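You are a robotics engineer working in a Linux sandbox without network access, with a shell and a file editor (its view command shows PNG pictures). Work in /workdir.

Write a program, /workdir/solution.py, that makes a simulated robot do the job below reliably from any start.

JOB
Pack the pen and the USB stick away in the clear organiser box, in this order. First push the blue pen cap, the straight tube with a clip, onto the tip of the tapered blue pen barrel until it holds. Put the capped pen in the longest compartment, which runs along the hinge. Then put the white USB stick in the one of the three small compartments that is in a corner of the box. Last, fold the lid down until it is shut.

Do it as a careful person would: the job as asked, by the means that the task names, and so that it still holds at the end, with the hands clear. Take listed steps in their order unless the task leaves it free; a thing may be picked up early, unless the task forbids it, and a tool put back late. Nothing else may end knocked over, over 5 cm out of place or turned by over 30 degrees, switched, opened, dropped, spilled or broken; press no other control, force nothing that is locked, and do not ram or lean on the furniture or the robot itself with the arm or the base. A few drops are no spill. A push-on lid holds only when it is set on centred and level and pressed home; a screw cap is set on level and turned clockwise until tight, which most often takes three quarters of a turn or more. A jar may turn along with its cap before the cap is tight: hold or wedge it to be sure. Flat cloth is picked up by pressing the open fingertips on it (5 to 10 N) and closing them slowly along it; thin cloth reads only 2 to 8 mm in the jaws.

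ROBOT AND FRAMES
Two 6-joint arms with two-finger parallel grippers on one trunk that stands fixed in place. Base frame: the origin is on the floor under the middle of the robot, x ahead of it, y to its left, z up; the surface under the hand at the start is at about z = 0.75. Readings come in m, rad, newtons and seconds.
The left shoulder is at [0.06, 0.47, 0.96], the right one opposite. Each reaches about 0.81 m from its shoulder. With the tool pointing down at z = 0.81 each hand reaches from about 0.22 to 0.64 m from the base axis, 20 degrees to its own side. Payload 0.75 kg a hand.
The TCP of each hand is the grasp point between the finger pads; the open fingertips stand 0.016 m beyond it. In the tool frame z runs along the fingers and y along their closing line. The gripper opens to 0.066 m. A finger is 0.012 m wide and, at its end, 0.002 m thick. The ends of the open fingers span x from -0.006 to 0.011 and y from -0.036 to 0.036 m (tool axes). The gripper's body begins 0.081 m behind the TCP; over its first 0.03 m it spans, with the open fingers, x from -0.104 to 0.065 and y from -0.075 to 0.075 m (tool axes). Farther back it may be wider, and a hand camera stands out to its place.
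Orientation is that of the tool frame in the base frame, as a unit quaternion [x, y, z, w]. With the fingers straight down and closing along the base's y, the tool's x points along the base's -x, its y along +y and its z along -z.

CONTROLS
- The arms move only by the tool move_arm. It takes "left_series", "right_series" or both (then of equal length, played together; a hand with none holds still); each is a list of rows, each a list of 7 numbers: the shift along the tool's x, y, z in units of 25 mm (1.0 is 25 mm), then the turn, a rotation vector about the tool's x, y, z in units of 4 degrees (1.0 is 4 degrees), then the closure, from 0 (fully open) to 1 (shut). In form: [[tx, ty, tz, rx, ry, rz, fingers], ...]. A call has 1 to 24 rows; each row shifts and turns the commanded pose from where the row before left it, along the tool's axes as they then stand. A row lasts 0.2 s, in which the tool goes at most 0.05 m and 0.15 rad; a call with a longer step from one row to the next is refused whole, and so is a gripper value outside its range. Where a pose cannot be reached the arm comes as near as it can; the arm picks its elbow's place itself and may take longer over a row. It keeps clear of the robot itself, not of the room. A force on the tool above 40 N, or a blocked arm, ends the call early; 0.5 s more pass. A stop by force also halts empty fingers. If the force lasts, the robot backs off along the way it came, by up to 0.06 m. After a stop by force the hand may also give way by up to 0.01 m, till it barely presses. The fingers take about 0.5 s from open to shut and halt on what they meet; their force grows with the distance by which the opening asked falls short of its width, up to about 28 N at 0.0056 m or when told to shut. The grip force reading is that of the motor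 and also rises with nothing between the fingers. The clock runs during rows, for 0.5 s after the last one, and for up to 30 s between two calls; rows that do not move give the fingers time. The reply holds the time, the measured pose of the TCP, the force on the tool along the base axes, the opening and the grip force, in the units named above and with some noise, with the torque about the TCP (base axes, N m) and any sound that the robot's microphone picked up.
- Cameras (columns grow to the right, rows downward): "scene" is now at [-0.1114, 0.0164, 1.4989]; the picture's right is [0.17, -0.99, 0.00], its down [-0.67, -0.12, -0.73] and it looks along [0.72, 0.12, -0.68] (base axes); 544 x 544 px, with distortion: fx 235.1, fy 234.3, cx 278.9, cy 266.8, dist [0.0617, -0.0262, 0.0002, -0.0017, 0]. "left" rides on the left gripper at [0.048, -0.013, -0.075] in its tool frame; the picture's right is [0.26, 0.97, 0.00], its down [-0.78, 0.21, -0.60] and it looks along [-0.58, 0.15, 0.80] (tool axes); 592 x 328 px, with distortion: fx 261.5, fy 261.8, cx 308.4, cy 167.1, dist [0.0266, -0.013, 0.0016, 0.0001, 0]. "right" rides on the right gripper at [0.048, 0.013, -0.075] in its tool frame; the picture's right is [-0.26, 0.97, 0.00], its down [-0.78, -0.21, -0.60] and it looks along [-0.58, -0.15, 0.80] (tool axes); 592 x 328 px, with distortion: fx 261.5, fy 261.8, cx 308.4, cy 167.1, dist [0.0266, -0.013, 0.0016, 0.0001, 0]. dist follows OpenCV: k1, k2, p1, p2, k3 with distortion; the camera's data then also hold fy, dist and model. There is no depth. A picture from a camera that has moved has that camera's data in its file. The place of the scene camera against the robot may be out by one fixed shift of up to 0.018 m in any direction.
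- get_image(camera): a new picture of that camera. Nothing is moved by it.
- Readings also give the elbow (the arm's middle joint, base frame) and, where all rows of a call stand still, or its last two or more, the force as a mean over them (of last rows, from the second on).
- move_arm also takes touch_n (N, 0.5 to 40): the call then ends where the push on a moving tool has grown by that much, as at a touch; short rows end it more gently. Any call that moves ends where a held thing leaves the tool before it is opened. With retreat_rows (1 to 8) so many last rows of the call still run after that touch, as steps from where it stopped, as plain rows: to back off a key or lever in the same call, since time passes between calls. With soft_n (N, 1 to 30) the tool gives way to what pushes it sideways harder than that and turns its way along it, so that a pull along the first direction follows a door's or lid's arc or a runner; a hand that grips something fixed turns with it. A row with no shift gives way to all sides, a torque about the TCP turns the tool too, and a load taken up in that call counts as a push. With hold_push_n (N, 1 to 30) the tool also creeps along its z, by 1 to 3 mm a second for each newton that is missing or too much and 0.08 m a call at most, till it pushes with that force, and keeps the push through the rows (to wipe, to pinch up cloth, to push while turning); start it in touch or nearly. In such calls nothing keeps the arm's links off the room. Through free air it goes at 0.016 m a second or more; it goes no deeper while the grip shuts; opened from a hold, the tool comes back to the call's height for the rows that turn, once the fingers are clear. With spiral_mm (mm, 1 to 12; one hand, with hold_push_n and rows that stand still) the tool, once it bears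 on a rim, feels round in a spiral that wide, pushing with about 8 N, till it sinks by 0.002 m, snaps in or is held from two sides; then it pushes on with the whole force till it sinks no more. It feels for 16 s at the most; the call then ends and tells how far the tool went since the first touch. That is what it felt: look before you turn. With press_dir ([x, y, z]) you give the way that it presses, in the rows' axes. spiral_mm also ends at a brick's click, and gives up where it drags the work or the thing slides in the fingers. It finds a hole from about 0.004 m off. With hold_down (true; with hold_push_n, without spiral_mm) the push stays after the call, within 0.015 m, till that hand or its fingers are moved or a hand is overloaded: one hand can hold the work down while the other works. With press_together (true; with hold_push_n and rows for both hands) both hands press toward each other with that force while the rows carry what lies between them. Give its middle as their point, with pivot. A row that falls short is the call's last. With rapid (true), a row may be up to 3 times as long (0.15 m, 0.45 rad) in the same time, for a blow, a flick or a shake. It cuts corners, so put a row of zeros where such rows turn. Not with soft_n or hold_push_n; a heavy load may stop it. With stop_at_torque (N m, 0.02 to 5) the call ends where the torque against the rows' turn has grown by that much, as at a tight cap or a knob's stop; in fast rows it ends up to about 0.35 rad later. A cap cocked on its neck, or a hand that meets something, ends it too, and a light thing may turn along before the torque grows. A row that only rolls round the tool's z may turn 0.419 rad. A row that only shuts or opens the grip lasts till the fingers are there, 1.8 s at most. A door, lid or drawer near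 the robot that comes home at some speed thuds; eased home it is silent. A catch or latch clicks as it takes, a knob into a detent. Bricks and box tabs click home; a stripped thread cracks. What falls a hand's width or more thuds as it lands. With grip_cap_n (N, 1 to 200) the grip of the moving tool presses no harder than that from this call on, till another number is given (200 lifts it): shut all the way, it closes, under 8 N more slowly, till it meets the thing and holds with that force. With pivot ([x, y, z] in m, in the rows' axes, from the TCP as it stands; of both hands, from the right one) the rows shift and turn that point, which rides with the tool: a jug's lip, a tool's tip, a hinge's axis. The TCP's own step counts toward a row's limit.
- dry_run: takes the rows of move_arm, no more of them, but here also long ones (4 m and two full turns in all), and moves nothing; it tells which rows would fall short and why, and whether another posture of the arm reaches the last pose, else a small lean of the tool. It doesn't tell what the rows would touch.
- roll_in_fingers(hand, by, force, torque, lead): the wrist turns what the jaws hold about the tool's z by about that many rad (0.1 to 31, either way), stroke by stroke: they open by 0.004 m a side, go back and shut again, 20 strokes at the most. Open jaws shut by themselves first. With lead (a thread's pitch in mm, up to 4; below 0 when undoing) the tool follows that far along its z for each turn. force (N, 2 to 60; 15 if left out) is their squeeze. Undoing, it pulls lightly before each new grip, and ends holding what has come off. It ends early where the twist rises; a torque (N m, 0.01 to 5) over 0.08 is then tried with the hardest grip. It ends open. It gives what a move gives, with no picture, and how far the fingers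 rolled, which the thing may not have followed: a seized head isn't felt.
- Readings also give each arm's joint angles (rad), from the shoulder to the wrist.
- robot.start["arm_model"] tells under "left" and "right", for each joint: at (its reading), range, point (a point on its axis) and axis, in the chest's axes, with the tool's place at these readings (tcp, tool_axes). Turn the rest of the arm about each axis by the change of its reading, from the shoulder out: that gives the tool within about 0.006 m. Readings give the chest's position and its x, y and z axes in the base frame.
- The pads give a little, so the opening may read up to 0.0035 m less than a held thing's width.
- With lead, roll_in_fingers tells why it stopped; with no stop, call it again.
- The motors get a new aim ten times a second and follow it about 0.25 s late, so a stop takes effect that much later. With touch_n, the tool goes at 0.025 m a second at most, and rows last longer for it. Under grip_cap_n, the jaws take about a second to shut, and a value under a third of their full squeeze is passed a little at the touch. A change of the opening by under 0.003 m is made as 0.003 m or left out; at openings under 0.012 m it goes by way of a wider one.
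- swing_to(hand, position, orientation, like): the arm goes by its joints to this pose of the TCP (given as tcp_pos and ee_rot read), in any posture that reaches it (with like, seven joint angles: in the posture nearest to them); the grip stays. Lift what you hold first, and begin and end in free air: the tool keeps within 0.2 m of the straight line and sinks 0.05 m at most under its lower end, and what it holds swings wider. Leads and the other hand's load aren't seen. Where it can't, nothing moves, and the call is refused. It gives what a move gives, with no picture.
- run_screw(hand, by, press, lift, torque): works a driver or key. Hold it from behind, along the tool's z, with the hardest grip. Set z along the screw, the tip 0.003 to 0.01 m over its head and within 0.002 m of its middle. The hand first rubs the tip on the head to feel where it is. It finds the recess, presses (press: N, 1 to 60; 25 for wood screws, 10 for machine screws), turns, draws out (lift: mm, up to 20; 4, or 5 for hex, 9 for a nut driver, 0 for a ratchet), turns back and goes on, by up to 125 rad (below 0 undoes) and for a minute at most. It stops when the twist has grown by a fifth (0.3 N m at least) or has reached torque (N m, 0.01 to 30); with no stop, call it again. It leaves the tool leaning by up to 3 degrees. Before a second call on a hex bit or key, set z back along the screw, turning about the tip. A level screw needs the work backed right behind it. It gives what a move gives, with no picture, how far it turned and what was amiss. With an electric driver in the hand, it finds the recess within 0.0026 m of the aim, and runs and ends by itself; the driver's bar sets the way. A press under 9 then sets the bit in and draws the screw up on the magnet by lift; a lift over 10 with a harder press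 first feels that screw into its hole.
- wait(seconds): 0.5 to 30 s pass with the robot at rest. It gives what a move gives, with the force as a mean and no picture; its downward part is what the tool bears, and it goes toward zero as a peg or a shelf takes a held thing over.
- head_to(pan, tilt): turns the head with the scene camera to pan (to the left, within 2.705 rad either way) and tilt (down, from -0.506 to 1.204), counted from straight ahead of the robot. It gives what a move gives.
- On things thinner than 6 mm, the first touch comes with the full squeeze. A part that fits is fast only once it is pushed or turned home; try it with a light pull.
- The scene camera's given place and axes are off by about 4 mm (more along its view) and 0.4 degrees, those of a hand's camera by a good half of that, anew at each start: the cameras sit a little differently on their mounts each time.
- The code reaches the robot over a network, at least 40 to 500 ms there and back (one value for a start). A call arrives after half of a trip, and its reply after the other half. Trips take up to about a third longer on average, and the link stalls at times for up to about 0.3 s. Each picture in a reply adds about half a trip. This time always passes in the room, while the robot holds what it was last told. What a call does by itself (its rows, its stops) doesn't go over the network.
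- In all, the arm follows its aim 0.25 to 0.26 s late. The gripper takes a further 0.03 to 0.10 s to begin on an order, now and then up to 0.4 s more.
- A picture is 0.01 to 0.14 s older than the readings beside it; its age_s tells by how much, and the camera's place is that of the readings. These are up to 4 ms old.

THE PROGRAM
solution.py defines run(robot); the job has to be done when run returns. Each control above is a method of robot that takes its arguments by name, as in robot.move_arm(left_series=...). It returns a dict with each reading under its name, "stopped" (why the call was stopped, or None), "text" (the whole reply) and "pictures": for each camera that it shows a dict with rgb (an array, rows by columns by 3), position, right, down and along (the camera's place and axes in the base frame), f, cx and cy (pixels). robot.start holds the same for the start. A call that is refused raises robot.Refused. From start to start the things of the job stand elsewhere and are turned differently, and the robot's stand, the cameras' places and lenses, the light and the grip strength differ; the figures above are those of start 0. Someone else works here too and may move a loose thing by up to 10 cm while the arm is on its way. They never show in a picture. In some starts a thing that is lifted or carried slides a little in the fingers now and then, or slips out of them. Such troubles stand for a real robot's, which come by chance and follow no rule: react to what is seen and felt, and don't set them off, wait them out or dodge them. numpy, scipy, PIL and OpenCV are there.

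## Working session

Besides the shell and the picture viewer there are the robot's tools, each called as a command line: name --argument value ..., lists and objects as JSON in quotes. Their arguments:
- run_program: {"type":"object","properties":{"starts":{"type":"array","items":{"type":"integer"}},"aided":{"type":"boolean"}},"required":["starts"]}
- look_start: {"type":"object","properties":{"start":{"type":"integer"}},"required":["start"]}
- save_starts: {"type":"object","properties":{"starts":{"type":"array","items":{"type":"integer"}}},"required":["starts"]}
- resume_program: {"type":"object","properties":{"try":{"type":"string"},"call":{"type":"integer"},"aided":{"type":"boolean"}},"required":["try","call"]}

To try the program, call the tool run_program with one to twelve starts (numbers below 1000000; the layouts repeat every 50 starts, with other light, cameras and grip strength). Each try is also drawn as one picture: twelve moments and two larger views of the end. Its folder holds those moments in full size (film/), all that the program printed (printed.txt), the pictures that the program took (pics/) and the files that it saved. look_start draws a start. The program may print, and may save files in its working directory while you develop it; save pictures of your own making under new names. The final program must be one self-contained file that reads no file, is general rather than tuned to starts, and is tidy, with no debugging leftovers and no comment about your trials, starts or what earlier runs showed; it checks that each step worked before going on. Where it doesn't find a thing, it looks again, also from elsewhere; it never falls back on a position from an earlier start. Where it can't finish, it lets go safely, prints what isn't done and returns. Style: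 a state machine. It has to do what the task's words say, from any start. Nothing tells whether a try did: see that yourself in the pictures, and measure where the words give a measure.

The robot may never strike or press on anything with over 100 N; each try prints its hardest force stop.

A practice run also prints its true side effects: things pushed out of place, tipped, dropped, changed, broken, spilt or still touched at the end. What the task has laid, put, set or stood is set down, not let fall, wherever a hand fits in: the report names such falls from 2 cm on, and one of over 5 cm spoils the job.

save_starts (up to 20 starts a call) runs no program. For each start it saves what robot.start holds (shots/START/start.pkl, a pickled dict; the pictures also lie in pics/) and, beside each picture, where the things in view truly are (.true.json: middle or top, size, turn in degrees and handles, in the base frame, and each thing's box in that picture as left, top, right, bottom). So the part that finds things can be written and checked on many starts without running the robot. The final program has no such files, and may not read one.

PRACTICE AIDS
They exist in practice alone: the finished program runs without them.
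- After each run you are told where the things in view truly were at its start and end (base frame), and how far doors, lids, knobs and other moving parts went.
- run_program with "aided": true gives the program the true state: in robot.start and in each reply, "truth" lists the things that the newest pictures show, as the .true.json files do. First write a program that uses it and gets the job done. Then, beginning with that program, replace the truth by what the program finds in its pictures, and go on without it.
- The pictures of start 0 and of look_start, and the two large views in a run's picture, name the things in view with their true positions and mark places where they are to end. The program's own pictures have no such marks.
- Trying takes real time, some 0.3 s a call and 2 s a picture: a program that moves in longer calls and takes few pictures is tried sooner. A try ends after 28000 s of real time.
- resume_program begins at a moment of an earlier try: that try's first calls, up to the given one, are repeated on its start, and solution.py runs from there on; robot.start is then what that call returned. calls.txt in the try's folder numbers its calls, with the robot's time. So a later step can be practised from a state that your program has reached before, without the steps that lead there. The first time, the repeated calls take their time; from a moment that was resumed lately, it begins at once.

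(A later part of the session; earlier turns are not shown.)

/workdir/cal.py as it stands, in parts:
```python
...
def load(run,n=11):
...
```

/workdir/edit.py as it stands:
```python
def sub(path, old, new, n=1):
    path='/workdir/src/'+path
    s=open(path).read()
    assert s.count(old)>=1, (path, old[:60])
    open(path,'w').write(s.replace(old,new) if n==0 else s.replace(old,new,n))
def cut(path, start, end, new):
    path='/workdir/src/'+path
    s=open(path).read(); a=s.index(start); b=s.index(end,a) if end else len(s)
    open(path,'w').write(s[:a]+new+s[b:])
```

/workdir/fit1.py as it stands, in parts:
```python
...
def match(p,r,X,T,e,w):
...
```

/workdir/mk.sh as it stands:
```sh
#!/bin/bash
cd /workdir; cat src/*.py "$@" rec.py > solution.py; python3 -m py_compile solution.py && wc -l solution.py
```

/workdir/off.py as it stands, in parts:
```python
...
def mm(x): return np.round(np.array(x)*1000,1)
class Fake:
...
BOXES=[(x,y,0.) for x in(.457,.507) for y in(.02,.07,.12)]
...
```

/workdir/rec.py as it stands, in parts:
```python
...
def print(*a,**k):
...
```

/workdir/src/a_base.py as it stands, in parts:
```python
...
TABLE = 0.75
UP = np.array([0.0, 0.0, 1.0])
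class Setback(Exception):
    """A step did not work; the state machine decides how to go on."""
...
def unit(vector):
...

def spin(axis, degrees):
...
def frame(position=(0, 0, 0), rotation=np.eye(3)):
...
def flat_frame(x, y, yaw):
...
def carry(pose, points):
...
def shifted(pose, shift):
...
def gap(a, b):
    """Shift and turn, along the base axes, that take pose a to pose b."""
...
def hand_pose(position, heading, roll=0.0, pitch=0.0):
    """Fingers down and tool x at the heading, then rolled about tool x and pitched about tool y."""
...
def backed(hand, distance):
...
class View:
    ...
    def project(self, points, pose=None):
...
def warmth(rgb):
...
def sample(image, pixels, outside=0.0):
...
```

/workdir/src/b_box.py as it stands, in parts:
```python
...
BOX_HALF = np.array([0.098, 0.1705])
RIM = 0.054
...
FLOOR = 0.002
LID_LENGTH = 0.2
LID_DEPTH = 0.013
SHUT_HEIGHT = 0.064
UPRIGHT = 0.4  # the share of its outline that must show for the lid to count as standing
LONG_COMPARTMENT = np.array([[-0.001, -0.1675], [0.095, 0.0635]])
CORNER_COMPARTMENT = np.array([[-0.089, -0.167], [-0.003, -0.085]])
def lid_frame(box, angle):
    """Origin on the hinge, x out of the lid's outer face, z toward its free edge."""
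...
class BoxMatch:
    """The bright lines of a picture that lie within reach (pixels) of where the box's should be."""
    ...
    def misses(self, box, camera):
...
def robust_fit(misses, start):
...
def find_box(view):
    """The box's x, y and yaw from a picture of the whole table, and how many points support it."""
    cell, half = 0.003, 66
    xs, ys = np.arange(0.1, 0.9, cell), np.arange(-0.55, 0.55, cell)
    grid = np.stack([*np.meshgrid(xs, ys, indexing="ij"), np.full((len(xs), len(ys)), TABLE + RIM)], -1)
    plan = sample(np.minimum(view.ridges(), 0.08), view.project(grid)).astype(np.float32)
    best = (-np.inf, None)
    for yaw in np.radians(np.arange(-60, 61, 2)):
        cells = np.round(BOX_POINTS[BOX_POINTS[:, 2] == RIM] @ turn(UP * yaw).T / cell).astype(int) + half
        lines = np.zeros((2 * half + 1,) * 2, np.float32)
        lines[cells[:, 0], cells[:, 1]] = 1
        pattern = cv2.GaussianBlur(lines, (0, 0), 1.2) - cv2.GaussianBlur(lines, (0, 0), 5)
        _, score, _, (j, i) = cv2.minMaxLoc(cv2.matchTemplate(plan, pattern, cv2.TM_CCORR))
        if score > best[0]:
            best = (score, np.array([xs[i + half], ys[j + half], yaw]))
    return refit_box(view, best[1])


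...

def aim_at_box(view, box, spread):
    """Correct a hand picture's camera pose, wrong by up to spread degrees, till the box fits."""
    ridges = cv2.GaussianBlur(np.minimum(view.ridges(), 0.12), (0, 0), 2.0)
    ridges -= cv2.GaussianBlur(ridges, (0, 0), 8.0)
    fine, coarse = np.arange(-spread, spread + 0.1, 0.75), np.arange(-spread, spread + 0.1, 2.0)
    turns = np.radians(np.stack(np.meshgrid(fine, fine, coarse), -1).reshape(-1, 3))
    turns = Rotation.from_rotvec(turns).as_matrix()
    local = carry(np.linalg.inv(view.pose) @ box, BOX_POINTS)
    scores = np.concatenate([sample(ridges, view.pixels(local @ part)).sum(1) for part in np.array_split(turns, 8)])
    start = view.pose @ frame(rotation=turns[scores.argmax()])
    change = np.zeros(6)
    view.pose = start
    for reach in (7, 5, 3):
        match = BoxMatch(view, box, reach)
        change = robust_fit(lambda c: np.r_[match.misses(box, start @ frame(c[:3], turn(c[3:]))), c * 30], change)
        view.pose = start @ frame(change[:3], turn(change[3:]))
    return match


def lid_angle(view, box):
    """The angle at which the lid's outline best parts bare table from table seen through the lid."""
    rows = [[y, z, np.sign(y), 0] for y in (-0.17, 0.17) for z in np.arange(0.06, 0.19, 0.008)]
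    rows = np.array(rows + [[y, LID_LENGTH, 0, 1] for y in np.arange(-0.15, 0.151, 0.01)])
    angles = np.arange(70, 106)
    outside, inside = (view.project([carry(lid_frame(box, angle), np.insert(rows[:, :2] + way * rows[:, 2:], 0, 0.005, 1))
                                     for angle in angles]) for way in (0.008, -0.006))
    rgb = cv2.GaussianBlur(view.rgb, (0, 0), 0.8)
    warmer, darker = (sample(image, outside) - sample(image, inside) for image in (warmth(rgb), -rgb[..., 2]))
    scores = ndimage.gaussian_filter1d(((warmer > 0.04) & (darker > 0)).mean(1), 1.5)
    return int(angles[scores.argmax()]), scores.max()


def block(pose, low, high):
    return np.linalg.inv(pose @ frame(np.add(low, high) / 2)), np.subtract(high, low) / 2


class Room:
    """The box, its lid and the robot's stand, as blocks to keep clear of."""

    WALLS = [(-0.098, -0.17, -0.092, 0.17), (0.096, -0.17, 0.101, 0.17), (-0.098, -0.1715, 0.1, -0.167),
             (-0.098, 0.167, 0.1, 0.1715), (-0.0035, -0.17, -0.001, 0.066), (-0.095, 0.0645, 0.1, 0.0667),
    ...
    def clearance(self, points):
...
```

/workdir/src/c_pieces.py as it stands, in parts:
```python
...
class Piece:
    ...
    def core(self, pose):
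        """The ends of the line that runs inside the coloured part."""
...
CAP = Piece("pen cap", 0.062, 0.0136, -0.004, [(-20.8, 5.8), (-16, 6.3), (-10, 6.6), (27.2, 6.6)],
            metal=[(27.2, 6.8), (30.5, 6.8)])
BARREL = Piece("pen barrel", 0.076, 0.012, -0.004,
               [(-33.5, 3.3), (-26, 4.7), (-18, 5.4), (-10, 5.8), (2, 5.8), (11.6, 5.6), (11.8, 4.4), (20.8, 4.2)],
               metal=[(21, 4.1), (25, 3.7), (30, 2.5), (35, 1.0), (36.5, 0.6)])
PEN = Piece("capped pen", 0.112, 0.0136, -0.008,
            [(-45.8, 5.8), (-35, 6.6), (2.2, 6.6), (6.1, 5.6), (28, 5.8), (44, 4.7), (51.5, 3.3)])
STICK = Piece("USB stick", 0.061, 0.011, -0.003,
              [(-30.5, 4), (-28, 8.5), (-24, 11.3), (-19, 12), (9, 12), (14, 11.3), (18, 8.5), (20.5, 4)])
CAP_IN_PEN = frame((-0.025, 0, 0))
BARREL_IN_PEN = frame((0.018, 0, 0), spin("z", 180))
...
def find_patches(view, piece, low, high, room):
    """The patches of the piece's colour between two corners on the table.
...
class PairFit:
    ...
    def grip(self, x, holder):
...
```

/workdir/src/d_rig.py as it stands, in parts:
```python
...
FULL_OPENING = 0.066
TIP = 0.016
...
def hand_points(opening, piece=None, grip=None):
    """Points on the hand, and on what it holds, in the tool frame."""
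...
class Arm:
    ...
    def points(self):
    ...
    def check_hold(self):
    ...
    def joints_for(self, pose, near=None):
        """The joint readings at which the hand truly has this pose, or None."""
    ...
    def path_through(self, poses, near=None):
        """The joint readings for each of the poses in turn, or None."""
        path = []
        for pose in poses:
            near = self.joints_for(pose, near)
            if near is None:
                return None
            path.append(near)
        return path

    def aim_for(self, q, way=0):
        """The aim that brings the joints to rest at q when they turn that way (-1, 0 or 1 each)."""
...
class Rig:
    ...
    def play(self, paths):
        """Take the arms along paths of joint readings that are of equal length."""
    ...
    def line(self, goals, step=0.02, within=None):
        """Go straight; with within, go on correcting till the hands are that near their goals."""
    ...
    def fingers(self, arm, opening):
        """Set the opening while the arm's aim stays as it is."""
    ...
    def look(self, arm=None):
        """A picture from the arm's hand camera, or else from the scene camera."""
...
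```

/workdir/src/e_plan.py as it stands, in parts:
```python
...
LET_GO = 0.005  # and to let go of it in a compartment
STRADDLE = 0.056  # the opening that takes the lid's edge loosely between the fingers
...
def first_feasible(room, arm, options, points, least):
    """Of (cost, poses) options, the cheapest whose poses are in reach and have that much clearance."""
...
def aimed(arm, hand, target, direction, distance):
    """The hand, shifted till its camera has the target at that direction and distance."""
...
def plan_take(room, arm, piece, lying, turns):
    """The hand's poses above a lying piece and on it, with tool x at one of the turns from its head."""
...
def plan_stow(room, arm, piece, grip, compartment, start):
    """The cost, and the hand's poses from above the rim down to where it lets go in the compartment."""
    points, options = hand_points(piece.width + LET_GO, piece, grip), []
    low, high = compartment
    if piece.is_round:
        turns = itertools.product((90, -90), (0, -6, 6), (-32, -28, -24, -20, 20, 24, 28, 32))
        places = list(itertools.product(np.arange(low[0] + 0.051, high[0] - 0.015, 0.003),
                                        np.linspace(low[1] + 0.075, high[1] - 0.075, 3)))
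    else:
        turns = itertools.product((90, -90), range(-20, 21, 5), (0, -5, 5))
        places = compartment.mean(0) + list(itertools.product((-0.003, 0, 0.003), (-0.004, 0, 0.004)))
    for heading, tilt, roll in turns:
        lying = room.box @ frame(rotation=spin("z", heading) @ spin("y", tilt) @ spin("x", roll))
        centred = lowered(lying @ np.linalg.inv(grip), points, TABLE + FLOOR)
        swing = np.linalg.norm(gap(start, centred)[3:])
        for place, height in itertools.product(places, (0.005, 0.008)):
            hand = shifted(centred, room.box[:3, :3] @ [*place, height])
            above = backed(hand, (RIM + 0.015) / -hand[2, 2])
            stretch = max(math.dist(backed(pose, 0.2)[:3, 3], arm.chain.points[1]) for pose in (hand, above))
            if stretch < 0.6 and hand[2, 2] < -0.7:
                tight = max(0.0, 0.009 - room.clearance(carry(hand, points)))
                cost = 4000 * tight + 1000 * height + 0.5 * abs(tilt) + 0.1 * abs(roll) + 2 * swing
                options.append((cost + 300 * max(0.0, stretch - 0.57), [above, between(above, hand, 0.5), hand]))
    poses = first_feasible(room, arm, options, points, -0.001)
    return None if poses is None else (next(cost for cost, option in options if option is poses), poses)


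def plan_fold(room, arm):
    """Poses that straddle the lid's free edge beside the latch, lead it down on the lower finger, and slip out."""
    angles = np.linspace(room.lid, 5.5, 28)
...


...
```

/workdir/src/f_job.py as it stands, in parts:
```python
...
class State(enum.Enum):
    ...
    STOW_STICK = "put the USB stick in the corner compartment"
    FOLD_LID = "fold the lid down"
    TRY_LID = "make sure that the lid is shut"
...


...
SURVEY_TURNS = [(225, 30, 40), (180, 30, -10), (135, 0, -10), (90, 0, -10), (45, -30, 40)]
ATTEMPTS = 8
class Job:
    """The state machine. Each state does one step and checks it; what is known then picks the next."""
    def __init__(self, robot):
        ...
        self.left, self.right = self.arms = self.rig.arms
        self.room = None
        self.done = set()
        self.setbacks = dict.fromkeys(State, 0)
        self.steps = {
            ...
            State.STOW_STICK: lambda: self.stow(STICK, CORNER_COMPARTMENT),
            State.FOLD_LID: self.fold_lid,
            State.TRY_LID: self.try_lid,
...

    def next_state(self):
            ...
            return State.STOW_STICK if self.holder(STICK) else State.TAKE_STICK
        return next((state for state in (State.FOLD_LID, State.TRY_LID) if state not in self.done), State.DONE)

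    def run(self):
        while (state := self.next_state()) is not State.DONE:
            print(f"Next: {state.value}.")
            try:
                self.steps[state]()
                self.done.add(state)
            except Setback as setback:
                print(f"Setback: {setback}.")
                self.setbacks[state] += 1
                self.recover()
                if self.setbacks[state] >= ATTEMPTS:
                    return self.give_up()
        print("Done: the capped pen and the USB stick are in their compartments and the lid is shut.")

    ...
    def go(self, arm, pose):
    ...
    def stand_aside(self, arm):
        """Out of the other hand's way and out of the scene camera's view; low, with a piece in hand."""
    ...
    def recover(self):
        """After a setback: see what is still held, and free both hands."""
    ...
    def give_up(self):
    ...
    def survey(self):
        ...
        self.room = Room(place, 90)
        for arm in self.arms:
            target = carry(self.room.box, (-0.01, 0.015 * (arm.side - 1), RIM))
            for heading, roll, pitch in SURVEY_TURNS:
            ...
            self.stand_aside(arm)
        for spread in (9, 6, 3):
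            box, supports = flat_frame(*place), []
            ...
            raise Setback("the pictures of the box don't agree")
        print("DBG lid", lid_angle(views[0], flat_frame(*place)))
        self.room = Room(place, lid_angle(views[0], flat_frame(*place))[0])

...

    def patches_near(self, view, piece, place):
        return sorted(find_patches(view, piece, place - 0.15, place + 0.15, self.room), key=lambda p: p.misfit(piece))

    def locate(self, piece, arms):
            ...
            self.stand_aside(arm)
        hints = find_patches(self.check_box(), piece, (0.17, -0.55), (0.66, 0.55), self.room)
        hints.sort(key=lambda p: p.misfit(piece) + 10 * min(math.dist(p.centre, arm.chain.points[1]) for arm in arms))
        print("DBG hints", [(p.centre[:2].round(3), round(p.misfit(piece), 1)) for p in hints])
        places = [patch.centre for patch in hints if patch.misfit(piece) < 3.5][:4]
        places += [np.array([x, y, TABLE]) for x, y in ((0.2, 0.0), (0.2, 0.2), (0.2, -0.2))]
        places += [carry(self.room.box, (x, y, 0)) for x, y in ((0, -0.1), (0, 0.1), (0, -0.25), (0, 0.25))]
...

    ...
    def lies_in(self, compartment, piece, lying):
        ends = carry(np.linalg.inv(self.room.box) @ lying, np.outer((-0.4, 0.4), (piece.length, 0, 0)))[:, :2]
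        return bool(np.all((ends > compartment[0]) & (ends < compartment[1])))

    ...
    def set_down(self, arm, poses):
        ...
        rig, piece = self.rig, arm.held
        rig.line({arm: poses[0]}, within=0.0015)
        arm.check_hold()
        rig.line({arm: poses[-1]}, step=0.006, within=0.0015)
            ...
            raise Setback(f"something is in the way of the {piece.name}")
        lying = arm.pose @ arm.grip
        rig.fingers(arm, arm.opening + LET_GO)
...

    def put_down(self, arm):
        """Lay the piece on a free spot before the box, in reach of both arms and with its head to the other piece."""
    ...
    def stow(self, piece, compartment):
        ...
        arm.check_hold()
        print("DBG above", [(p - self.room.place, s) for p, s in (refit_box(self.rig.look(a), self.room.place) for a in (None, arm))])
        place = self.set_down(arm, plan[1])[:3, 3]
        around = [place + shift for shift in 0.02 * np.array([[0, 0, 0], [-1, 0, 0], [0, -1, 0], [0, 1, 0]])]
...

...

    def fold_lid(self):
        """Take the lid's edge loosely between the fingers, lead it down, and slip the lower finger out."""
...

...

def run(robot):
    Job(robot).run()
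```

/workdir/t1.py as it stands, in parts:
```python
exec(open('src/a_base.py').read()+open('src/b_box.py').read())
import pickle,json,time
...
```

View /workdir/v/m.png

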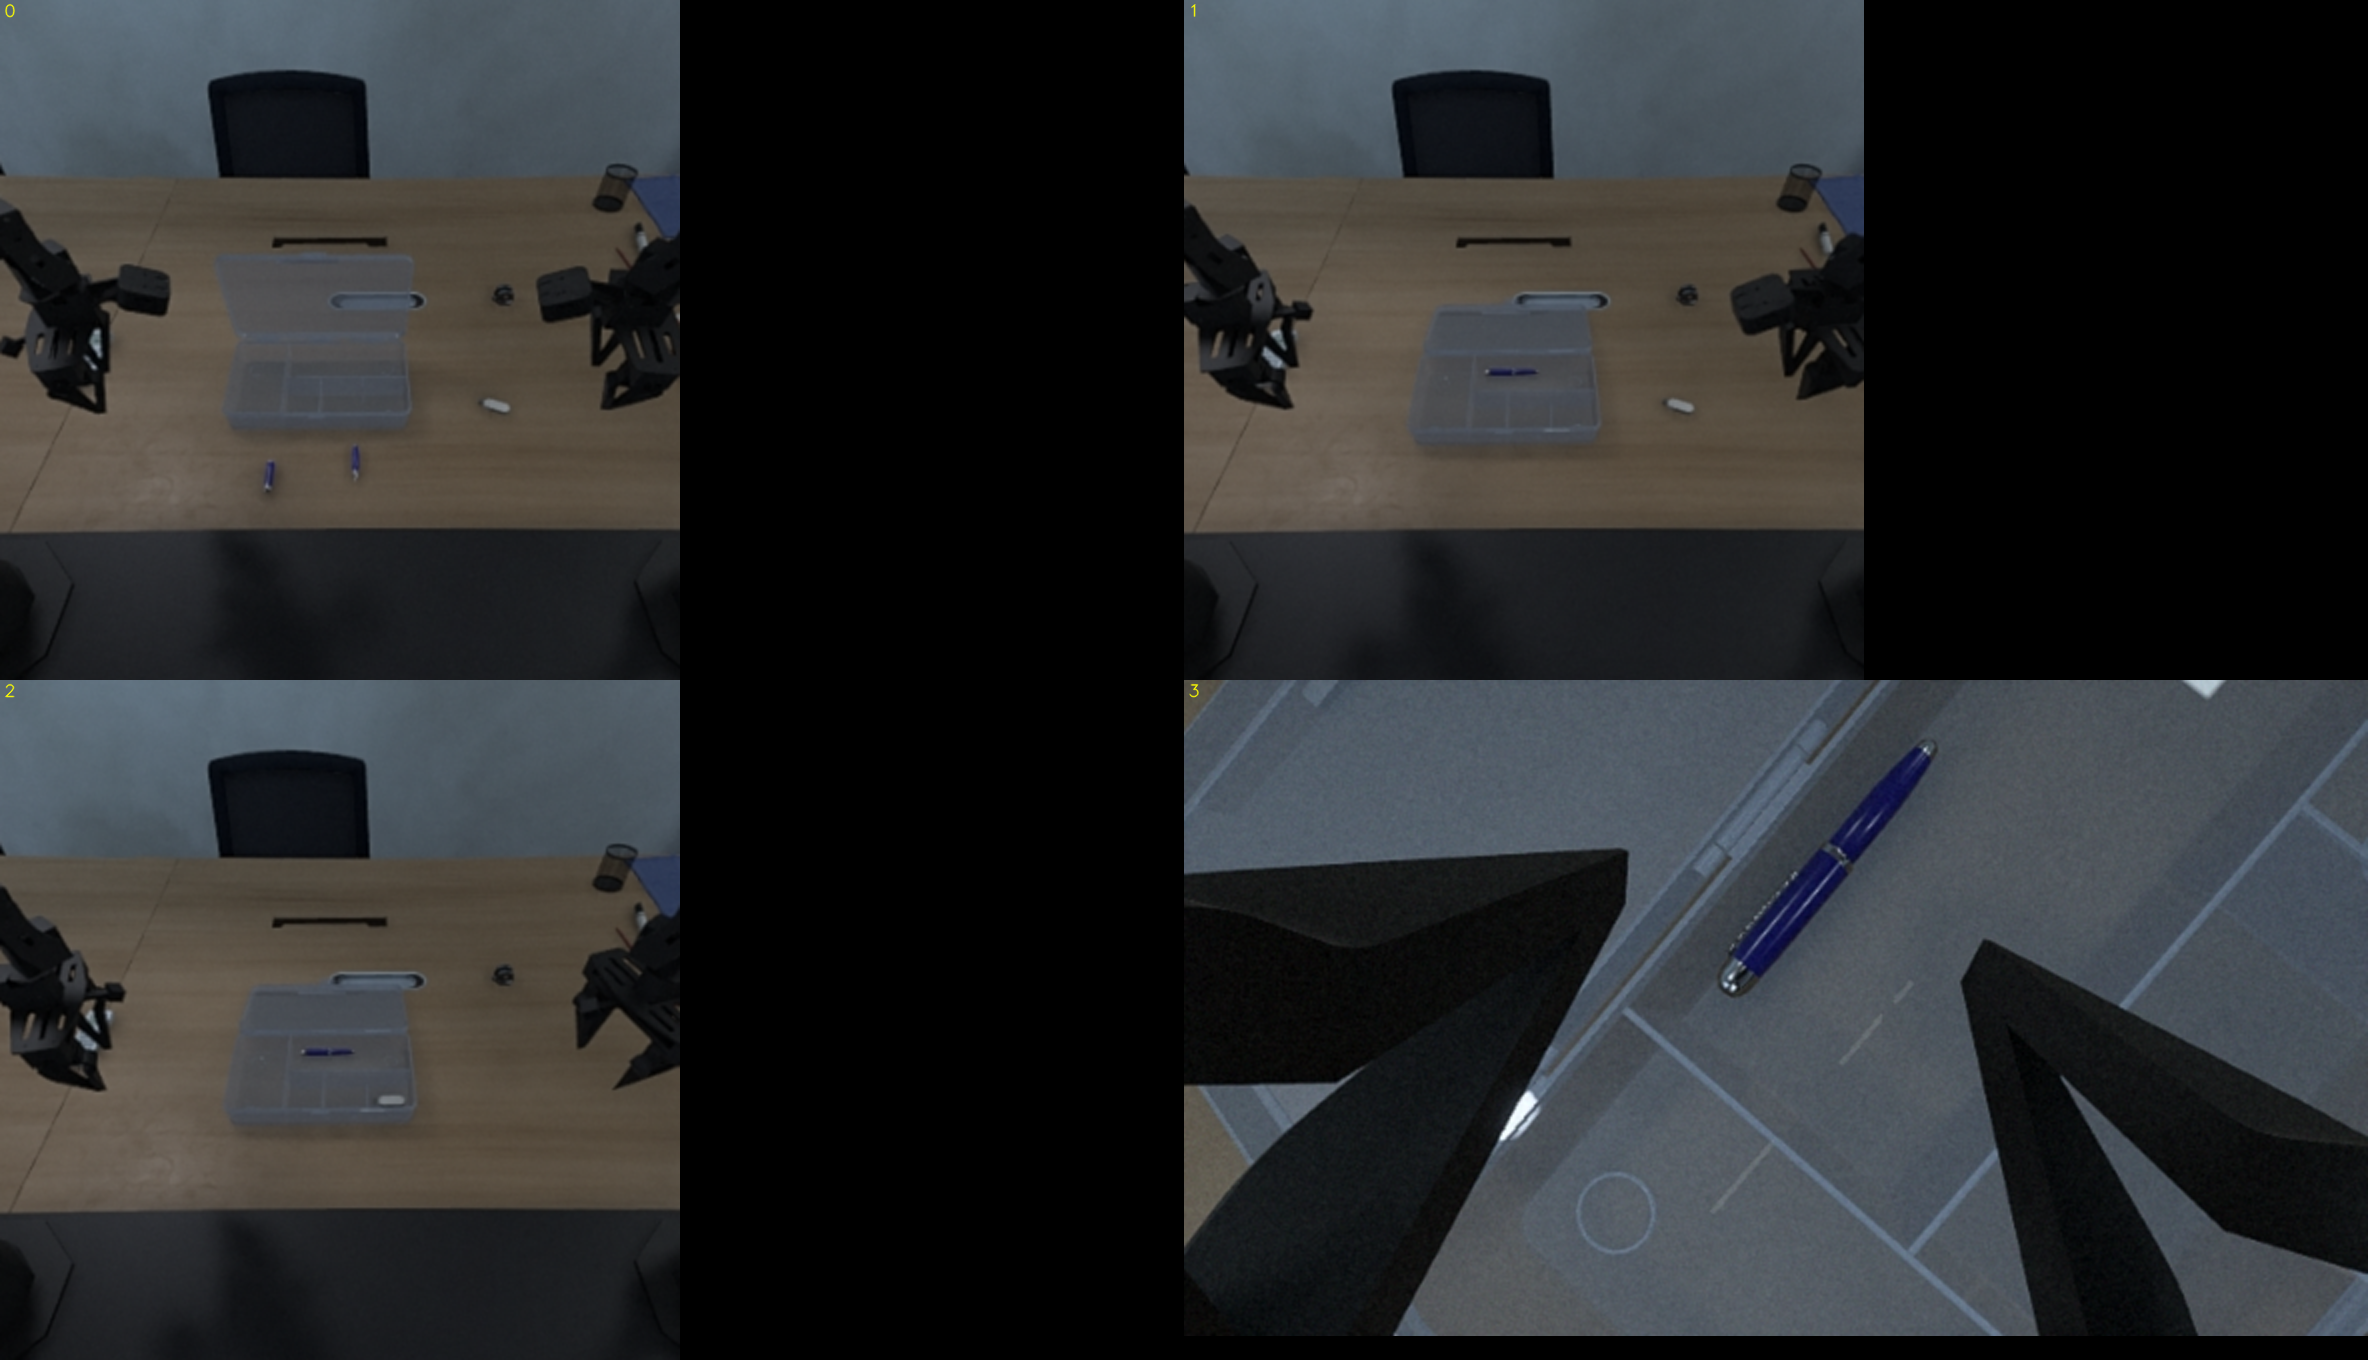

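```bash
cd /workdir; cat > e.py <<'EOF'
from edit import *
sub('b_box.py','''UPRIGHT = 0.4  # the share of its outline that must show for the lid to count as standing
''','''FALLEN = 192  # the lid's angle, in degrees from shut, when it lies on the table behind the box
''')
cut('b_box.py','    return refit_box(view, best[1])','def aim_at_box','''    return refit_box([view], best[1])


def refit_box(views, place, reaches=(3, 2)):
    for reach in reaches:
        matches, start = [BoxMatch(view, flat_frame(*place), reach) for view in views], place
        place = robust_fit(lambda p: np.concatenate(
            [*(match.misses(flat_frame(*p), match.view.pose) for match in matches), (p - start) * 10]), start)
    return place, sum(match.support(flat_frame(*place)) for match in matches)


def track_box(view, last):
    """The box's place and its support, and whether that is away from the last place."""
    near, anywhere = refit_box([view], last), find_box(view)
    place, support = anywhere if anywhere[1] > 1.2 * near[1] else near
    return place, support, np.linalg.norm((place - last) / [0.003, 0.003, 0.05]) > 1


''')
cut('b_box.py','def lid_angle(view, box):','def block(','''def lid_angle(view, box):
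    """The angle of the lid, standing or fallen back; None if it doesn't show as open.

    At that angle its outline parts bare table from table seen through the lid.
    """
    rows = [[y, z, np.sign(y), 0] for y in (-0.17, 0.17) for z in np.arange(0.06, 0.19, 0.008)]
    rows = np.array(rows + [[y, LID_LENGTH, 0, 1] for y in np.arange(-0.15, 0.151, 0.01)])
    angles = [*range(70, 106), FALLEN]
    outside, inside = (view.project([carry(lid_frame(box, angle), np.insert(rows[:, :2] + way * rows[:, 2:], 0, 0.005, 1))
                                     for angle in angles]) for way in (0.008, -0.006))
    rgb = cv2.GaussianBlur(view.rgb, (0, 0), 0.8)
    warmer, darker = (sample(image, outside) - sample(image, inside) for image in (warmth(rgb), -rgb[..., 2]))
    shares = ((warmer > 0.04) & (darker > 0)).mean(1)
    standing = ndimage.gaussian_filter1d(shares[:-1], 1.5)
    print("DBG lid", angles[standing.argmax()], round(standing.max(), 2), round(shares[-1], 2))
    if standing.max() > 0.4:
        return angles[standing.argmax()]
    return FALLEN if shares[-1] > 0.2 else None


''')
sub('e_plan.py','def plan_fold(room, arm):','''def plan_raise(room, arm):
    """Poses that put one open finger under the fallen lid's side edge, lead the lid upright, and come away."""
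    along = room.box[:3, :3] @ unit((0.4, -0.73 * arm.side, -0.55))
    for way in (1, -1):
        poses = []
        for angle in np.linspace(FALLEN, 84, 73):
            lid = lid_frame(room.box, angle)
            edge = carry(lid, (LID_DEPTH, BOX_HALF[1] * arm.side, np.interp(angle, (98, 125), (0.14, 0.045))))
            across = way * arm.side * unit(np.cross(lid[:3, 2], along))
            hand = frame(edge, np.transpose([np.cross(across, along), across, along]))
            poses.append(hand @ frame((0, -way * FULL_OPENING / 2, 0.022 - TIP)))
        first, last = (pose @ frame((0, way * 0.008, 0)) for pose in (poses[0], poses[-1]))
        poses = [backed(first, 0.07), first, *poses, last, backed(last, 0.07)]
        if arm.path_through(poses):
            return poses
    return None


def plan_fold(room, arm):''')
sub('f_job.py','''    FOLD_LID = "fold''','''    RAISE_LID = "raise the lid, which has fallen back"
    FOLD_LID = "fold''')
sub('f_job.py','''        self.room = None
        self.done''','''        self.room = None
        self.sighting = None  # the box's place as the scene camera alone last showed it
        self.done''')
sub('f_job.py','''            State.FOLD_LID: self.fold_lid,''','''            State.RAISE_LID: self.raise_lid,
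            State.FOLD_LID: self.fold_lid,''')
sub('f_job.py','''        return next((state for state in (State.FOLD_LID''','''        if self.room.lid == FALLEN:
            return State.RAISE_LID
        return next((state for state in (State.FOLD_LID''')
cut('f_job.py','''        for arm in self.arms:
            target = carry(self.room.box, (-0.01''','        for spread in (9, 6, 3):','''        views += self.box_views(self.left) + self.box_views(self.right)
''')
cut('f_job.py','''        print("DBG lid", lid_angle(views[0]''','    def patches_near','''        self.room = Room(place, lid_angle(views[0], flat_frame(*place)) or 90)
        self.sighting = refit_box(views[:1], place)[0]

    def box_views(self, arm):
        """Pictures of the box from several sides by this arm's camera."""
        views, target = [], carry(self.room.box, (-0.01, 0.015 * (arm.side - 1), RIM))
        for heading, roll, pitch in SURVEY_TURNS:
            hand = aimed(arm, hand_pose((0, 0, 0), heading * arm.side, roll * arm.side, pitch), target, (0, 0.1, 1), 0.33)
            options = [(k, [shifted(hand, [-0.02 * k, 0.02 * k * arm.side, 0])]) for k in range(4)]
            poses = first_feasible(self.room, arm, options, arm.points, 0.05)
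            if poses:
                self.go(arm, poses[0])
                views.append(self.rig.look(arm))
        self.stand_aside(arm)
        return views

    def follow_box(self):
        """Measure the box anew if the scene camera shows it moved, and return that camera's picture."""
        view = self.rig.look()
        place, support, moved = track_box(view, self.sighting)
        print("DBG box", place - self.sighting, support)
        if moved and support >= 70:
            self.room, self.sighting = Room(place, self.room.lid), place
            free, other = sorted(self.arms, key=lambda arm: arm.held is not None)
            self.stand_aside(other)
            self.room = Room(refit_box([view, *self.box_views(free)], place, (5, 3, 2))[0], self.room.lid)
            print("DBG remeasured", place, self.room.place)
        return view

    def check_box(self):
        place, support, moved = track_box(self.rig.look(), self.sighting)
        print("DBG above", place - self.sighting, support)
        if moved or support < 55:
            raise Setback("the box is no longer where it was")

''')
sub('f_job.py','find_patches(self.check_box(), piece','find_patches(self.follow_box(), piece')
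sub('f_job.py','''        ends = carry(np.linalg.inv(self.room.box) @ lying, np.outer((-0.4, 0.4), (piece.length, 0, 0)))[:, :2]''','''        ends = piece.core(np.linalg.inv(self.room.box) @ lying)[:, :2]''')
cut('f_job.py','''        rig.line({arm: poses[0]}, within=0.0015)
        arm.check_hold()''','        lying = arm.pose @ arm.grip','''        for pose in poses:
            rig.line({arm: pose}, step=0.006)
            arm.check_hold()
            if arm.pose[2, 3] - pose[2, 3] > 0.007:
                raise Setback(f"something is in the way of the {piece.name}")
        rig.line({arm: poses[-1]}, within=0.002)
        print("DBG down", (gap(poses[-1], arm.pose) * 1000).round(1), round(1000 * self.room.clearance(carry(arm.pose, hand_points(arm.opening + LET_GO))), 1))
''')
sub('f_job.py','''        self.check_box()
        plan = plan_stow(self.room, arm, piece, arm.grip, compartment, arm.pose)
        if plan is None:
            self.put_down(arm)
            raise Setback(f"the {piece.name} doesn't go in as it is held")''','''        self.follow_box()
        plan = plan_stow(self.room, arm, piece, arm.grip, compartment, arm.pose)
        if plan is None or self.setbacks[self.state] % 3 == 2:
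            self.put_down(arm)
            raise Setback(f"the {piece.name} was laid down to be taken anew")''')
cut('f_job.py','''        print("DBG above", [(p - self.room.place, s) for p, s in (refit_box(self.rig.look(a), self.room.place) for a in (None, arm))])
        place =''','        place = self.set_down','''        self.check_box()
''')
sub('f_job.py','''        while (state := self.next_state()) is not State.DONE:
            print(f"Next: {state.value}.")
            try:
                self.steps[state]()
                self.done.add(state)
            except Setback as setback:
                print(f"Setback: {setback}.")
                self.setbacks[state] += 1
                self.recover()
                if self.setbacks[state] >= ATTEMPTS:
                    return self.give_up()
''','''        while self.state is not State.DONE:
            print(f"Next: {self.state.value}.")
            try:
                self.steps[self.state]()
                self.done.add(self.state)
            except Setback as setback:
                print(f"Setback: {setback}.")
                self.setbacks[self.state] += 1
                self.recover()
                if self.setbacks[self.state] >= ATTEMPTS:
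                    return self.give_up()
            self.state = self.next_state()
''')
sub('f_job.py','''        self.done = set()
''','''        self.state, self.done = State.SURVEY, set()
''')
cut('f_job.py','    def fold_lid(self):','\n\ndef run(robot)','''    def see_lid(self, view):
        """Whether the lid shows as open; its angle is noted."""
        angle = lid_angle(view, self.room.box)
        self.room = Room(self.room.place, angle or self.room.lid)
        return angle is not None

    def reach_for_lid(self, plan, opening):
        """Bring the nearest hand for which there is a plan to its first pose."""
        edge = carry(lid_frame(self.room.box, self.room.lid), (0, 0, LID_LENGTH))
        for arm in sorted(self.arms, key=lambda arm: math.dist(edge, arm.chain.points[1])):
            poses = plan(self.room, arm)
            if poses:
                self.stand_aside(self.other(arm))
                self.rig.fingers(arm, opening)
                self.go(arm, poses[0])
                return arm, poses
        raise Setback("the lid is out of reach")

    def raise_lid(self):
        """Lift the lid by its side edge till it stands again."""
        rig = self.rig
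        self.follow_box()
        arm, poses = self.reach_for_lid(plan_raise, FULL_OPENING)
        self.check_box()
        rig.line({arm: poses[1]}, step=0.008)
        rig.play({arm: arm.path_through(poses[2:-3], arm.q)})
        for pose, step in zip(poses[-3:], (0.001, 0.003, 0.01)):
            rig.line({arm: pose}, step)
        self.room = Room(self.room.place, 86)
        self.stand_aside(arm)
        self.see_lid(self.follow_box())
        if self.room.lid == FALLEN:
            raise Setback("the lid still lies behind the box")

    def fold_lid(self):
        """Take the lid's edge loosely between the fingers, lead it down, and slip the lower finger out."""
        rig = self.rig
        for arm in self.arms:
            self.stand_aside(arm)
        if not self.see_lid(self.follow_box()) and not self.setbacks[State.TRY_LID]:
            return
        if self.room.lid == FALLEN:
            raise Setback("the lid has fallen back")
        arm, poses = self.reach_for_lid(plan_fold, STRADDLE)
        self.check_box()
        rig.line({arm: poses[1]}, step=0.01)
        rig.play({arm: arm.path_through(poses[2:-4], arm.q)})
        rig.line({arm: poses[-2]}, step=0.004, within=0.002)
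        print("DBG fold", (gap(poses[-2], arm.pose) * 1000).round(1), arm.force)
        rig.line({arm: poses[-1]}, step=0.003)
        rig.line({arm: shifted(arm.pose, 0.07 * UP)})
        self.stand_aside(arm)

    def try_lid(self):
        """See that the lid no longer shows as open, and feel with the fingertips that it lies on the box."""
        if self.see_lid(self.rig.look()):
            self.done.discard(State.FOLD_LID)
            raise Setback("the lid is still open")
        arm, (above, on) = self.reach_for_lid(plan_press, 0.004)
        self.rig.line({arm: backed(on, 0.008)}, step=0.01)
        self.rig.line({arm: backed(on, -0.01)}, step=0.003)
        height = arm.pose[2, 3] - on[2, 3]
        print("DBG on lid", (gap(on, arm.pose) * 1000).round(1), arm.force)
        self.rig.line({arm: above}, step=0.01)
        self.stand_aside(arm)
        if height < -0.005:
            self.done.discard(State.FOLD_LID)
        if abs(height) > 0.005:
            raise Setback("the lid is not shut")
''')
EOF
python3 e.py; ./mk.sh; cat > t24.py <<'EOF'
from off import *
import time
job=Job(Fake(0)); L,R=job.arms
for b in BOXES+[(.43,.07,.1),(.55,.1,-.1)]:
    room=Room(np.array(b),FALLEN)
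    for arm in job.arms:
        p=plan_raise(room,arm)
        if not p: print(b,arm.name,None); continue
        path=arm.path_through(p); pts=hand_points(FULL_OPENING)
        walls=Room(np.array(b),0); walls.inverses=walls.inverses[:9]; walls.halves=walls.halves[:9]
        print(b,arm.name,path[0].round(2),path[-1].round(2),'table',mm(min(carry(h,pts)[:,2].min() for h in p)-TABLE),'walls',mm(min(walls.clearance(carry(h,pts)) for h in p)),'ends',mm(room.clearance(carry(p[0],pts))),mm(Room(np.array(b),84).clearance(carry(p[-1],pts))))
import json
for b in BOXES:
    room=Room(np.array(b),86); out=[]; t0=time.time()
    for arm,P,lying in((L,CAP,frame((b[0]-.198,b[1]+.08,.7568))),(R,BARREL,frame((b[0]-.167,b[1]-.07,.756),spin('z',180)))):
        ps=plan_take(room,arm,P,lying,[0]); arm.held=P; arm.grip=np.linalg.inv(ps[-1])@lying
    for arm,g in((L,L.grip@np.linalg.inv(CAP_IN_PEN)),(R,R.grip@np.linalg.inv(BARREL_IN_PEN))):
        p=plan_stow(room,arm,PEN,g,LONG_COMPARTMENT,hand_pose((.3,0,.85),0 if arm is L else 180))
        print(b,arm.name,p and (round(p[0],1),p[1][-1][:3,2].round(2),mm(carry(np.linalg.inv(room.box)@p[1][-1]@g,[0,0,0])),mm([room.clearance(carry(h,hand_points(PEN.width+LET_GO,PEN,g))) for h in p[1]]),arm.joints_for(p[1][0])[2].round(2)))
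for n in range(0,30,5):
    T={t['name']:t for t in json.load(open(f'shots/{n}/pics/000_scene.true.json'))['things']}
    room=Room(np.r_[T['organiser box']['centre'][:2],0],86); u=T['wide USB stick']; lying=frame((*u['centre'][:2],.7555),spin('z',u['yaw'])); out=[]
    for turned in(0,180):
        ps=plan_take(room,R,STICK,lying,[turned])
        if not ps: out.append(None); continue
        g=np.linalg.inv(ps[-1])@lying; p=plan_stow(room,R,STICK,g,CORNER_COMPARTMENT,ps[-1])
        out.append(p and (round(p[0]),float(mm(room.clearance(carry(p[1][-1],hand_points(.029,STICK,g))))),mm(carry(np.linalg.inv(room.box)@p[1][-1]@g,[0,0,0])).tolist()))
    print(n,out)
EOF
python3 t24.py
```

```text
1635 solution.py
(0.457, 0.02, 0.0) left [ 0.22  0.68  1.65  1.55  0.68 -0.63] [ 0.26  0.23  1.88  1.27  0.69 -1.84] table 10.0 walls 14.0 ends 27.3 25.8
(0.457, 0.02, 0.0) right [0.31 0.71 1.6  1.57 0.61 2.56] [0.35 0.26 1.83 1.27 0.61 1.37] table 10.0 walls 9.1 ends 27.3 25.8
(0.457, 0.07, 0.0) left [ 0.11  0.66  1.69  1.5   0.75 -0.66] [ 0.13  0.2   1.92  1.26  0.79 -1.91] table 10.0 walls 14.0 ends 27.3 25.8
(0.457, 0.07, 0.0) right [0.41 0.75 1.51 1.56 0.54 2.65] [0.47 0.32 1.74 1.23 0.53 1.48] table 10.0 walls 9.1 ends 27.3 25.8
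(0.457, 0.12, 0.0) left [-0.    0.66  1.71  1.43  0.83 -0.69] [-0.01  0.19  1.93  1.22  0.9  -1.96] table 10.0 walls 14.0 ends 27.3 25.8
(0.457, 0.12, 0.0) right [ 0.5   0.81  1.38  1.49  0.47 -0.35] [ 0.57  0.39  1.62  1.13  0.46 -1.5 ] table 10.0 walls 14.0 ends 27.3 25.8
(0.507, 0.02, 0.0) left [ 0.2   0.81  1.39  1.37  0.71 -0.42] [ 0.23  0.36  1.66  1.19  0.74 -1.74] table 10.0 walls 14.0 ends 27.3 25.8
(0.507, 0.02, 0.0) right [0.28 0.84 1.33 1.36 0.65 2.79] [0.31 0.4  1.61 1.17 0.67 1.47] table 10.0 walls 9.1 ends 27.3 25.8
(0.507, 0.07, 0.0) left [ 0.1   0.79  1.43  1.35  0.78 -0.47] [ 0.11  0.34  1.7   1.19  0.83 -1.82] table 10.0 walls 14.0 ends 27.3 25.8
(0.507, 0.07, 0.0) right [ 0.37  0.89  1.23  1.32  0.59 -0.23] [ 0.42  0.45  1.52  1.11  0.6  -1.55] table 10.0 walls 14.0 ends 27.3 25.8
(0.507, 0.12, 0.0) left [-0.    0.78  1.45  1.31  0.86 -0.51] [-0.01  0.33  1.71  1.17  0.92 -1.87] table 10.0 walls 14.0 ends 27.3 25.8
(0.507, 0.12, 0.0) right None
(0.43, 0.07, 0.1) left [ 0.12  0.53  1.97  1.75  0.69 -0.89] [ 0.17  0.03  2.15  1.37  0.66 -1.95] table 10.0 walls 14.0 ends 27.3 25.8
(0.43, 0.07, 0.1) right [0.41 0.78 1.45 1.46 0.61 2.69] [0.46 0.34 1.71 1.22 0.62 1.44] table 10.0 walls 9.1 ends 27.3 25.8
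(0.55, 0.1, -0.1) left None
(0.55, 0.1, -0.1) right None
(0.457, 0.02, 0.0) left (np.float64(32.2), array([ 0.47,  0.  , -0.88]), array([ 65. , -11.5,  21. ]), array([31.5, 15.8,  4.5]), np.float64(1.09))
(0.457, 0.02, 0.0) right (np.float64(24.5), array([ 0.53,  0.  , -0.85]), array([ 74. , -92.5,  17.7]), array([31.4, 13.8,  5.7]), np.float64(1.43))
(0.457, 0.07, 0.0) left (np.float64(25.5), array([ 0.53, -0.  , -0.85]), array([ 71. , -11.5,  21.4]), array([32.5, 14.9,  6.3]), np.float64(1.11))
(0.457, 0.07, 0.0) right (np.float64(24.5), array([ 0.53,  0.  , -0.85]), array([ 74. , -92.5,  17.7]), array([31.4, 13.8,  5.7]), np.float64(1.19))
(0.457, 0.12, 0.0) left (np.float64(25.5), array([ 0.53, -0.  , -0.85]), array([ 71. , -11.5,  21.4]), array([32.5, 14.9,  6.3]), np.float64(1.37))
(0.457, 0.12, 0.0) right (np.float64(34.3), array([ 0.53,  0.  , -0.85]), array([ 71. , -92.5,  20.7]), array([32.3, 14.7,  5.9]), np.float64(0.86))
(0.507, 0.02, 0.0) left (np.float64(40.5), array([ 0.47, -0.09, -0.88]), array([ 68. , -11.5,  21.5]), array([27.4, 13.8,  3.6]), np.float64(0.98))
(0.507, 0.02, 0.0) right (np.float64(24.5), array([ 0.53,  0.  , -0.85]), array([ 74. , -92.5,  17.7]), array([31.4, 13.8,  5.7]), np.float64(1.22))
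(0.507, 0.07, 0.0) left (np.float64(32.2), array([ 0.47,  0.  , -0.88]), array([ 65. , -11.5,  21. ]), array([31.5, 15.8,  4.5]), np.float64(1.13))
(0.507, 0.07, 0.0) right (np.float64(30.7), array([ 0.53,  0.  , -0.85]), array([ 74. , -92.5,  17.7]), array([31.4, 13.8,  5.7]), np.float64(0.94))
(0.507, 0.12, 0.0) left (np.float64(25.5), array([ 0.53, -0.  , -0.85]), array([ 71. , -11.5,  21.4]), array([32.5, 14.9,  6.3]), np.float64(1.16))
(0.507, 0.12, 0.0) right None
0 [(20, 9.4, [-49.0, -126.0, 25.6]), (20, 9.4, [-49.0, -126.0, 25.6])]
5 [(23, 5.6, [-43.0, -130.0, 16.6]), (23, 5.6, [-43.0, -130.0, 16.6])]
10 [(25, 5.6, [-43.0, -130.0, 16.6]), (25, 5.6, [-43.0, -130.0, 16.6])]
15 [(23, 5.6, [-43.0, -130.0, 16.6]), (23, 5.6, [-43.0, -130.0, 16.6])]
20 [(25, 5.6, [-43.0, -130.0, 16.6]), (25, 5.6, [-43.0, -130.0, 16.6])]
25 [(23, 5.6, [-43.0, -130.0, 16.6]), (23, 5.6, [-43.0, -130.0, 16.6])]
```

```bash
cd /workdir; cat > e.py <<'EOF'
from edit import *
sub('e_plan.py','''            if stretch < 0.6 and hand[2, 2] < -0.7:''','''            fall = (hand @ grip)[2, 3] - TABLE - FLOOR - piece.height / 2
            if stretch < 0.6 and fall < 0.015 and hand[2, 2] < -0.7:''')
sub('e_plan.py','4000 * tight + 1000 * height','4000 * tight + 1000 * fall')
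sub('e_plan.py','(0.005, 0.008))','(0.003, 0.0055, 0.008))')
EOF
python3 e.py; time python3 t24.py | tail -18 | cut -c1-170; cat > x2.py <<'EOF'

# ---- practice only: tip the lid over backward, then let the job go on from the lid steps ----
_survey=Job.survey
def _survey2(self):
    _survey(self)
    rig,arm=self.rig,self.left
    poses=plan_fold(self.room,arm)
    rig.fingers(arm,STRADDLE); self.go(arm,poses[0]); rig.line({arm:poses[1]},0.01)
    rig.line({arm:shifted(poses[1],[0.02,0,0])},0.003)
    rig.line({arm:shifted(arm.pose,[-0.02,0,0.09])},0.01)
    self.stand_aside(arm)
    self.done|={State.JOIN,State.STOW_PEN,State.STOW_STICK}
Job.survey=_survey2
EOF
./mk.sh x2.py
```

```text
(0.457, 0.02, 0.0) left (np.float64(36.3), array([ 0.47,  0.  , -0.88]), array([ 65. , -11.5,  21. ]), array([31.5, 15.8,  4.5]), np.float64(1.09))
(0.457, 0.02, 0.0) right (np.float64(26.5), array([ 0.53,  0.  , -0.85]), array([ 74. , -92.5,  15.7]), array([29.7, 12.2,  5.7]), np.float64(1.43))
(0.457, 0.07, 0.0) left (np.float64(28.2), array([ 0.53, -0.  , -0.85]), array([ 74. , -11.5,  16.4]), array([30. , 12.4,  5.5]), np.float64(1.1))
(0.457, 0.07, 0.0) right (np.float64(26.5), array([ 0.53,  0.  , -0.85]), array([ 74. , -92.5,  15.7]), array([29.7, 12.2,  5.7]), np.float64(1.19))
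(0.457, 0.12, 0.0) left (np.float64(28.2), array([ 0.53, -0.  , -0.85]), array([ 74. , -11.5,  16.4]), array([30. , 12.4,  5.5]), np.float64(1.36))
(0.457, 0.12, 0.0) right (np.float64(38.3), array([ 0.53,  0.  , -0.85]), array([ 71. , -92.5,  20.7]), array([32.3, 14.7,  5.9]), np.float64(0.86))
(0.507, 0.02, 0.0) left (np.float64(48.7), array([ 0.47, -0.09, -0.88]), array([ 68. , -11.5,  19.5]), array([25.7, 12.1,  3. ]), np.float64(0.99))
(0.507, 0.02, 0.0) right (np.float64(26.5), array([ 0.53,  0.  , -0.85]), array([ 74. , -92.5,  15.7]), array([29.7, 12.2,  5.7]), np.float64(1.23))
(0.507, 0.07, 0.0) left (np.float64(36.3), array([ 0.47,  0.  , -0.88]), array([ 65. , -11.5,  21. ]), array([31.5, 15.8,  4.5]), np.float64(1.13))
(0.507, 0.07, 0.0) right (np.float64(32.7), array([ 0.53,  0.  , -0.85]), array([ 74. , -92.5,  15.7]), array([29.7, 12.2,  5.7]), np.float64(0.94))
(0.507, 0.12, 0.0) left (np.float64(28.2), array([ 0.53, -0.  , -0.85]), array([ 74. , -11.5,  16.4]), array([30. , 12.4,  5.5]), np.float64(1.15))
(0.507, 0.12, 0.0) right None
0 [(31, 6.9, [-43.0, -126.0, 20.7]), (31, 6.9, [-43.0, -126.0, 20.7])]
5 [(24, 5.6, [-43.0, -130.0, 16.6]), (24, 5.6, [-43.0, -130.0, 16.6])]
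10 [(26, 5.6, [-43.0, -130.0, 16.6]), (26, 5.6, [-43.0, -130.0, 16.6])]
15 [(24, 5.6, [-43.0, -130.0, 16.6]), (24, 5.6, [-43.0, -130.0, 16.6])]
20 [(26, 5.6, [-43.0, -130.0, 16.6]), (26, 5.6, [-43.0, -130.0, 16.6])]
25 [(24, 5.6, [-43.0, -130.0, 16.6]), (24, 5.6, [-43.0, -130.0, 16.6])]
1649 solution.py
real	0m20.330s
user	0m20.456s
sys	0m0.048s
```

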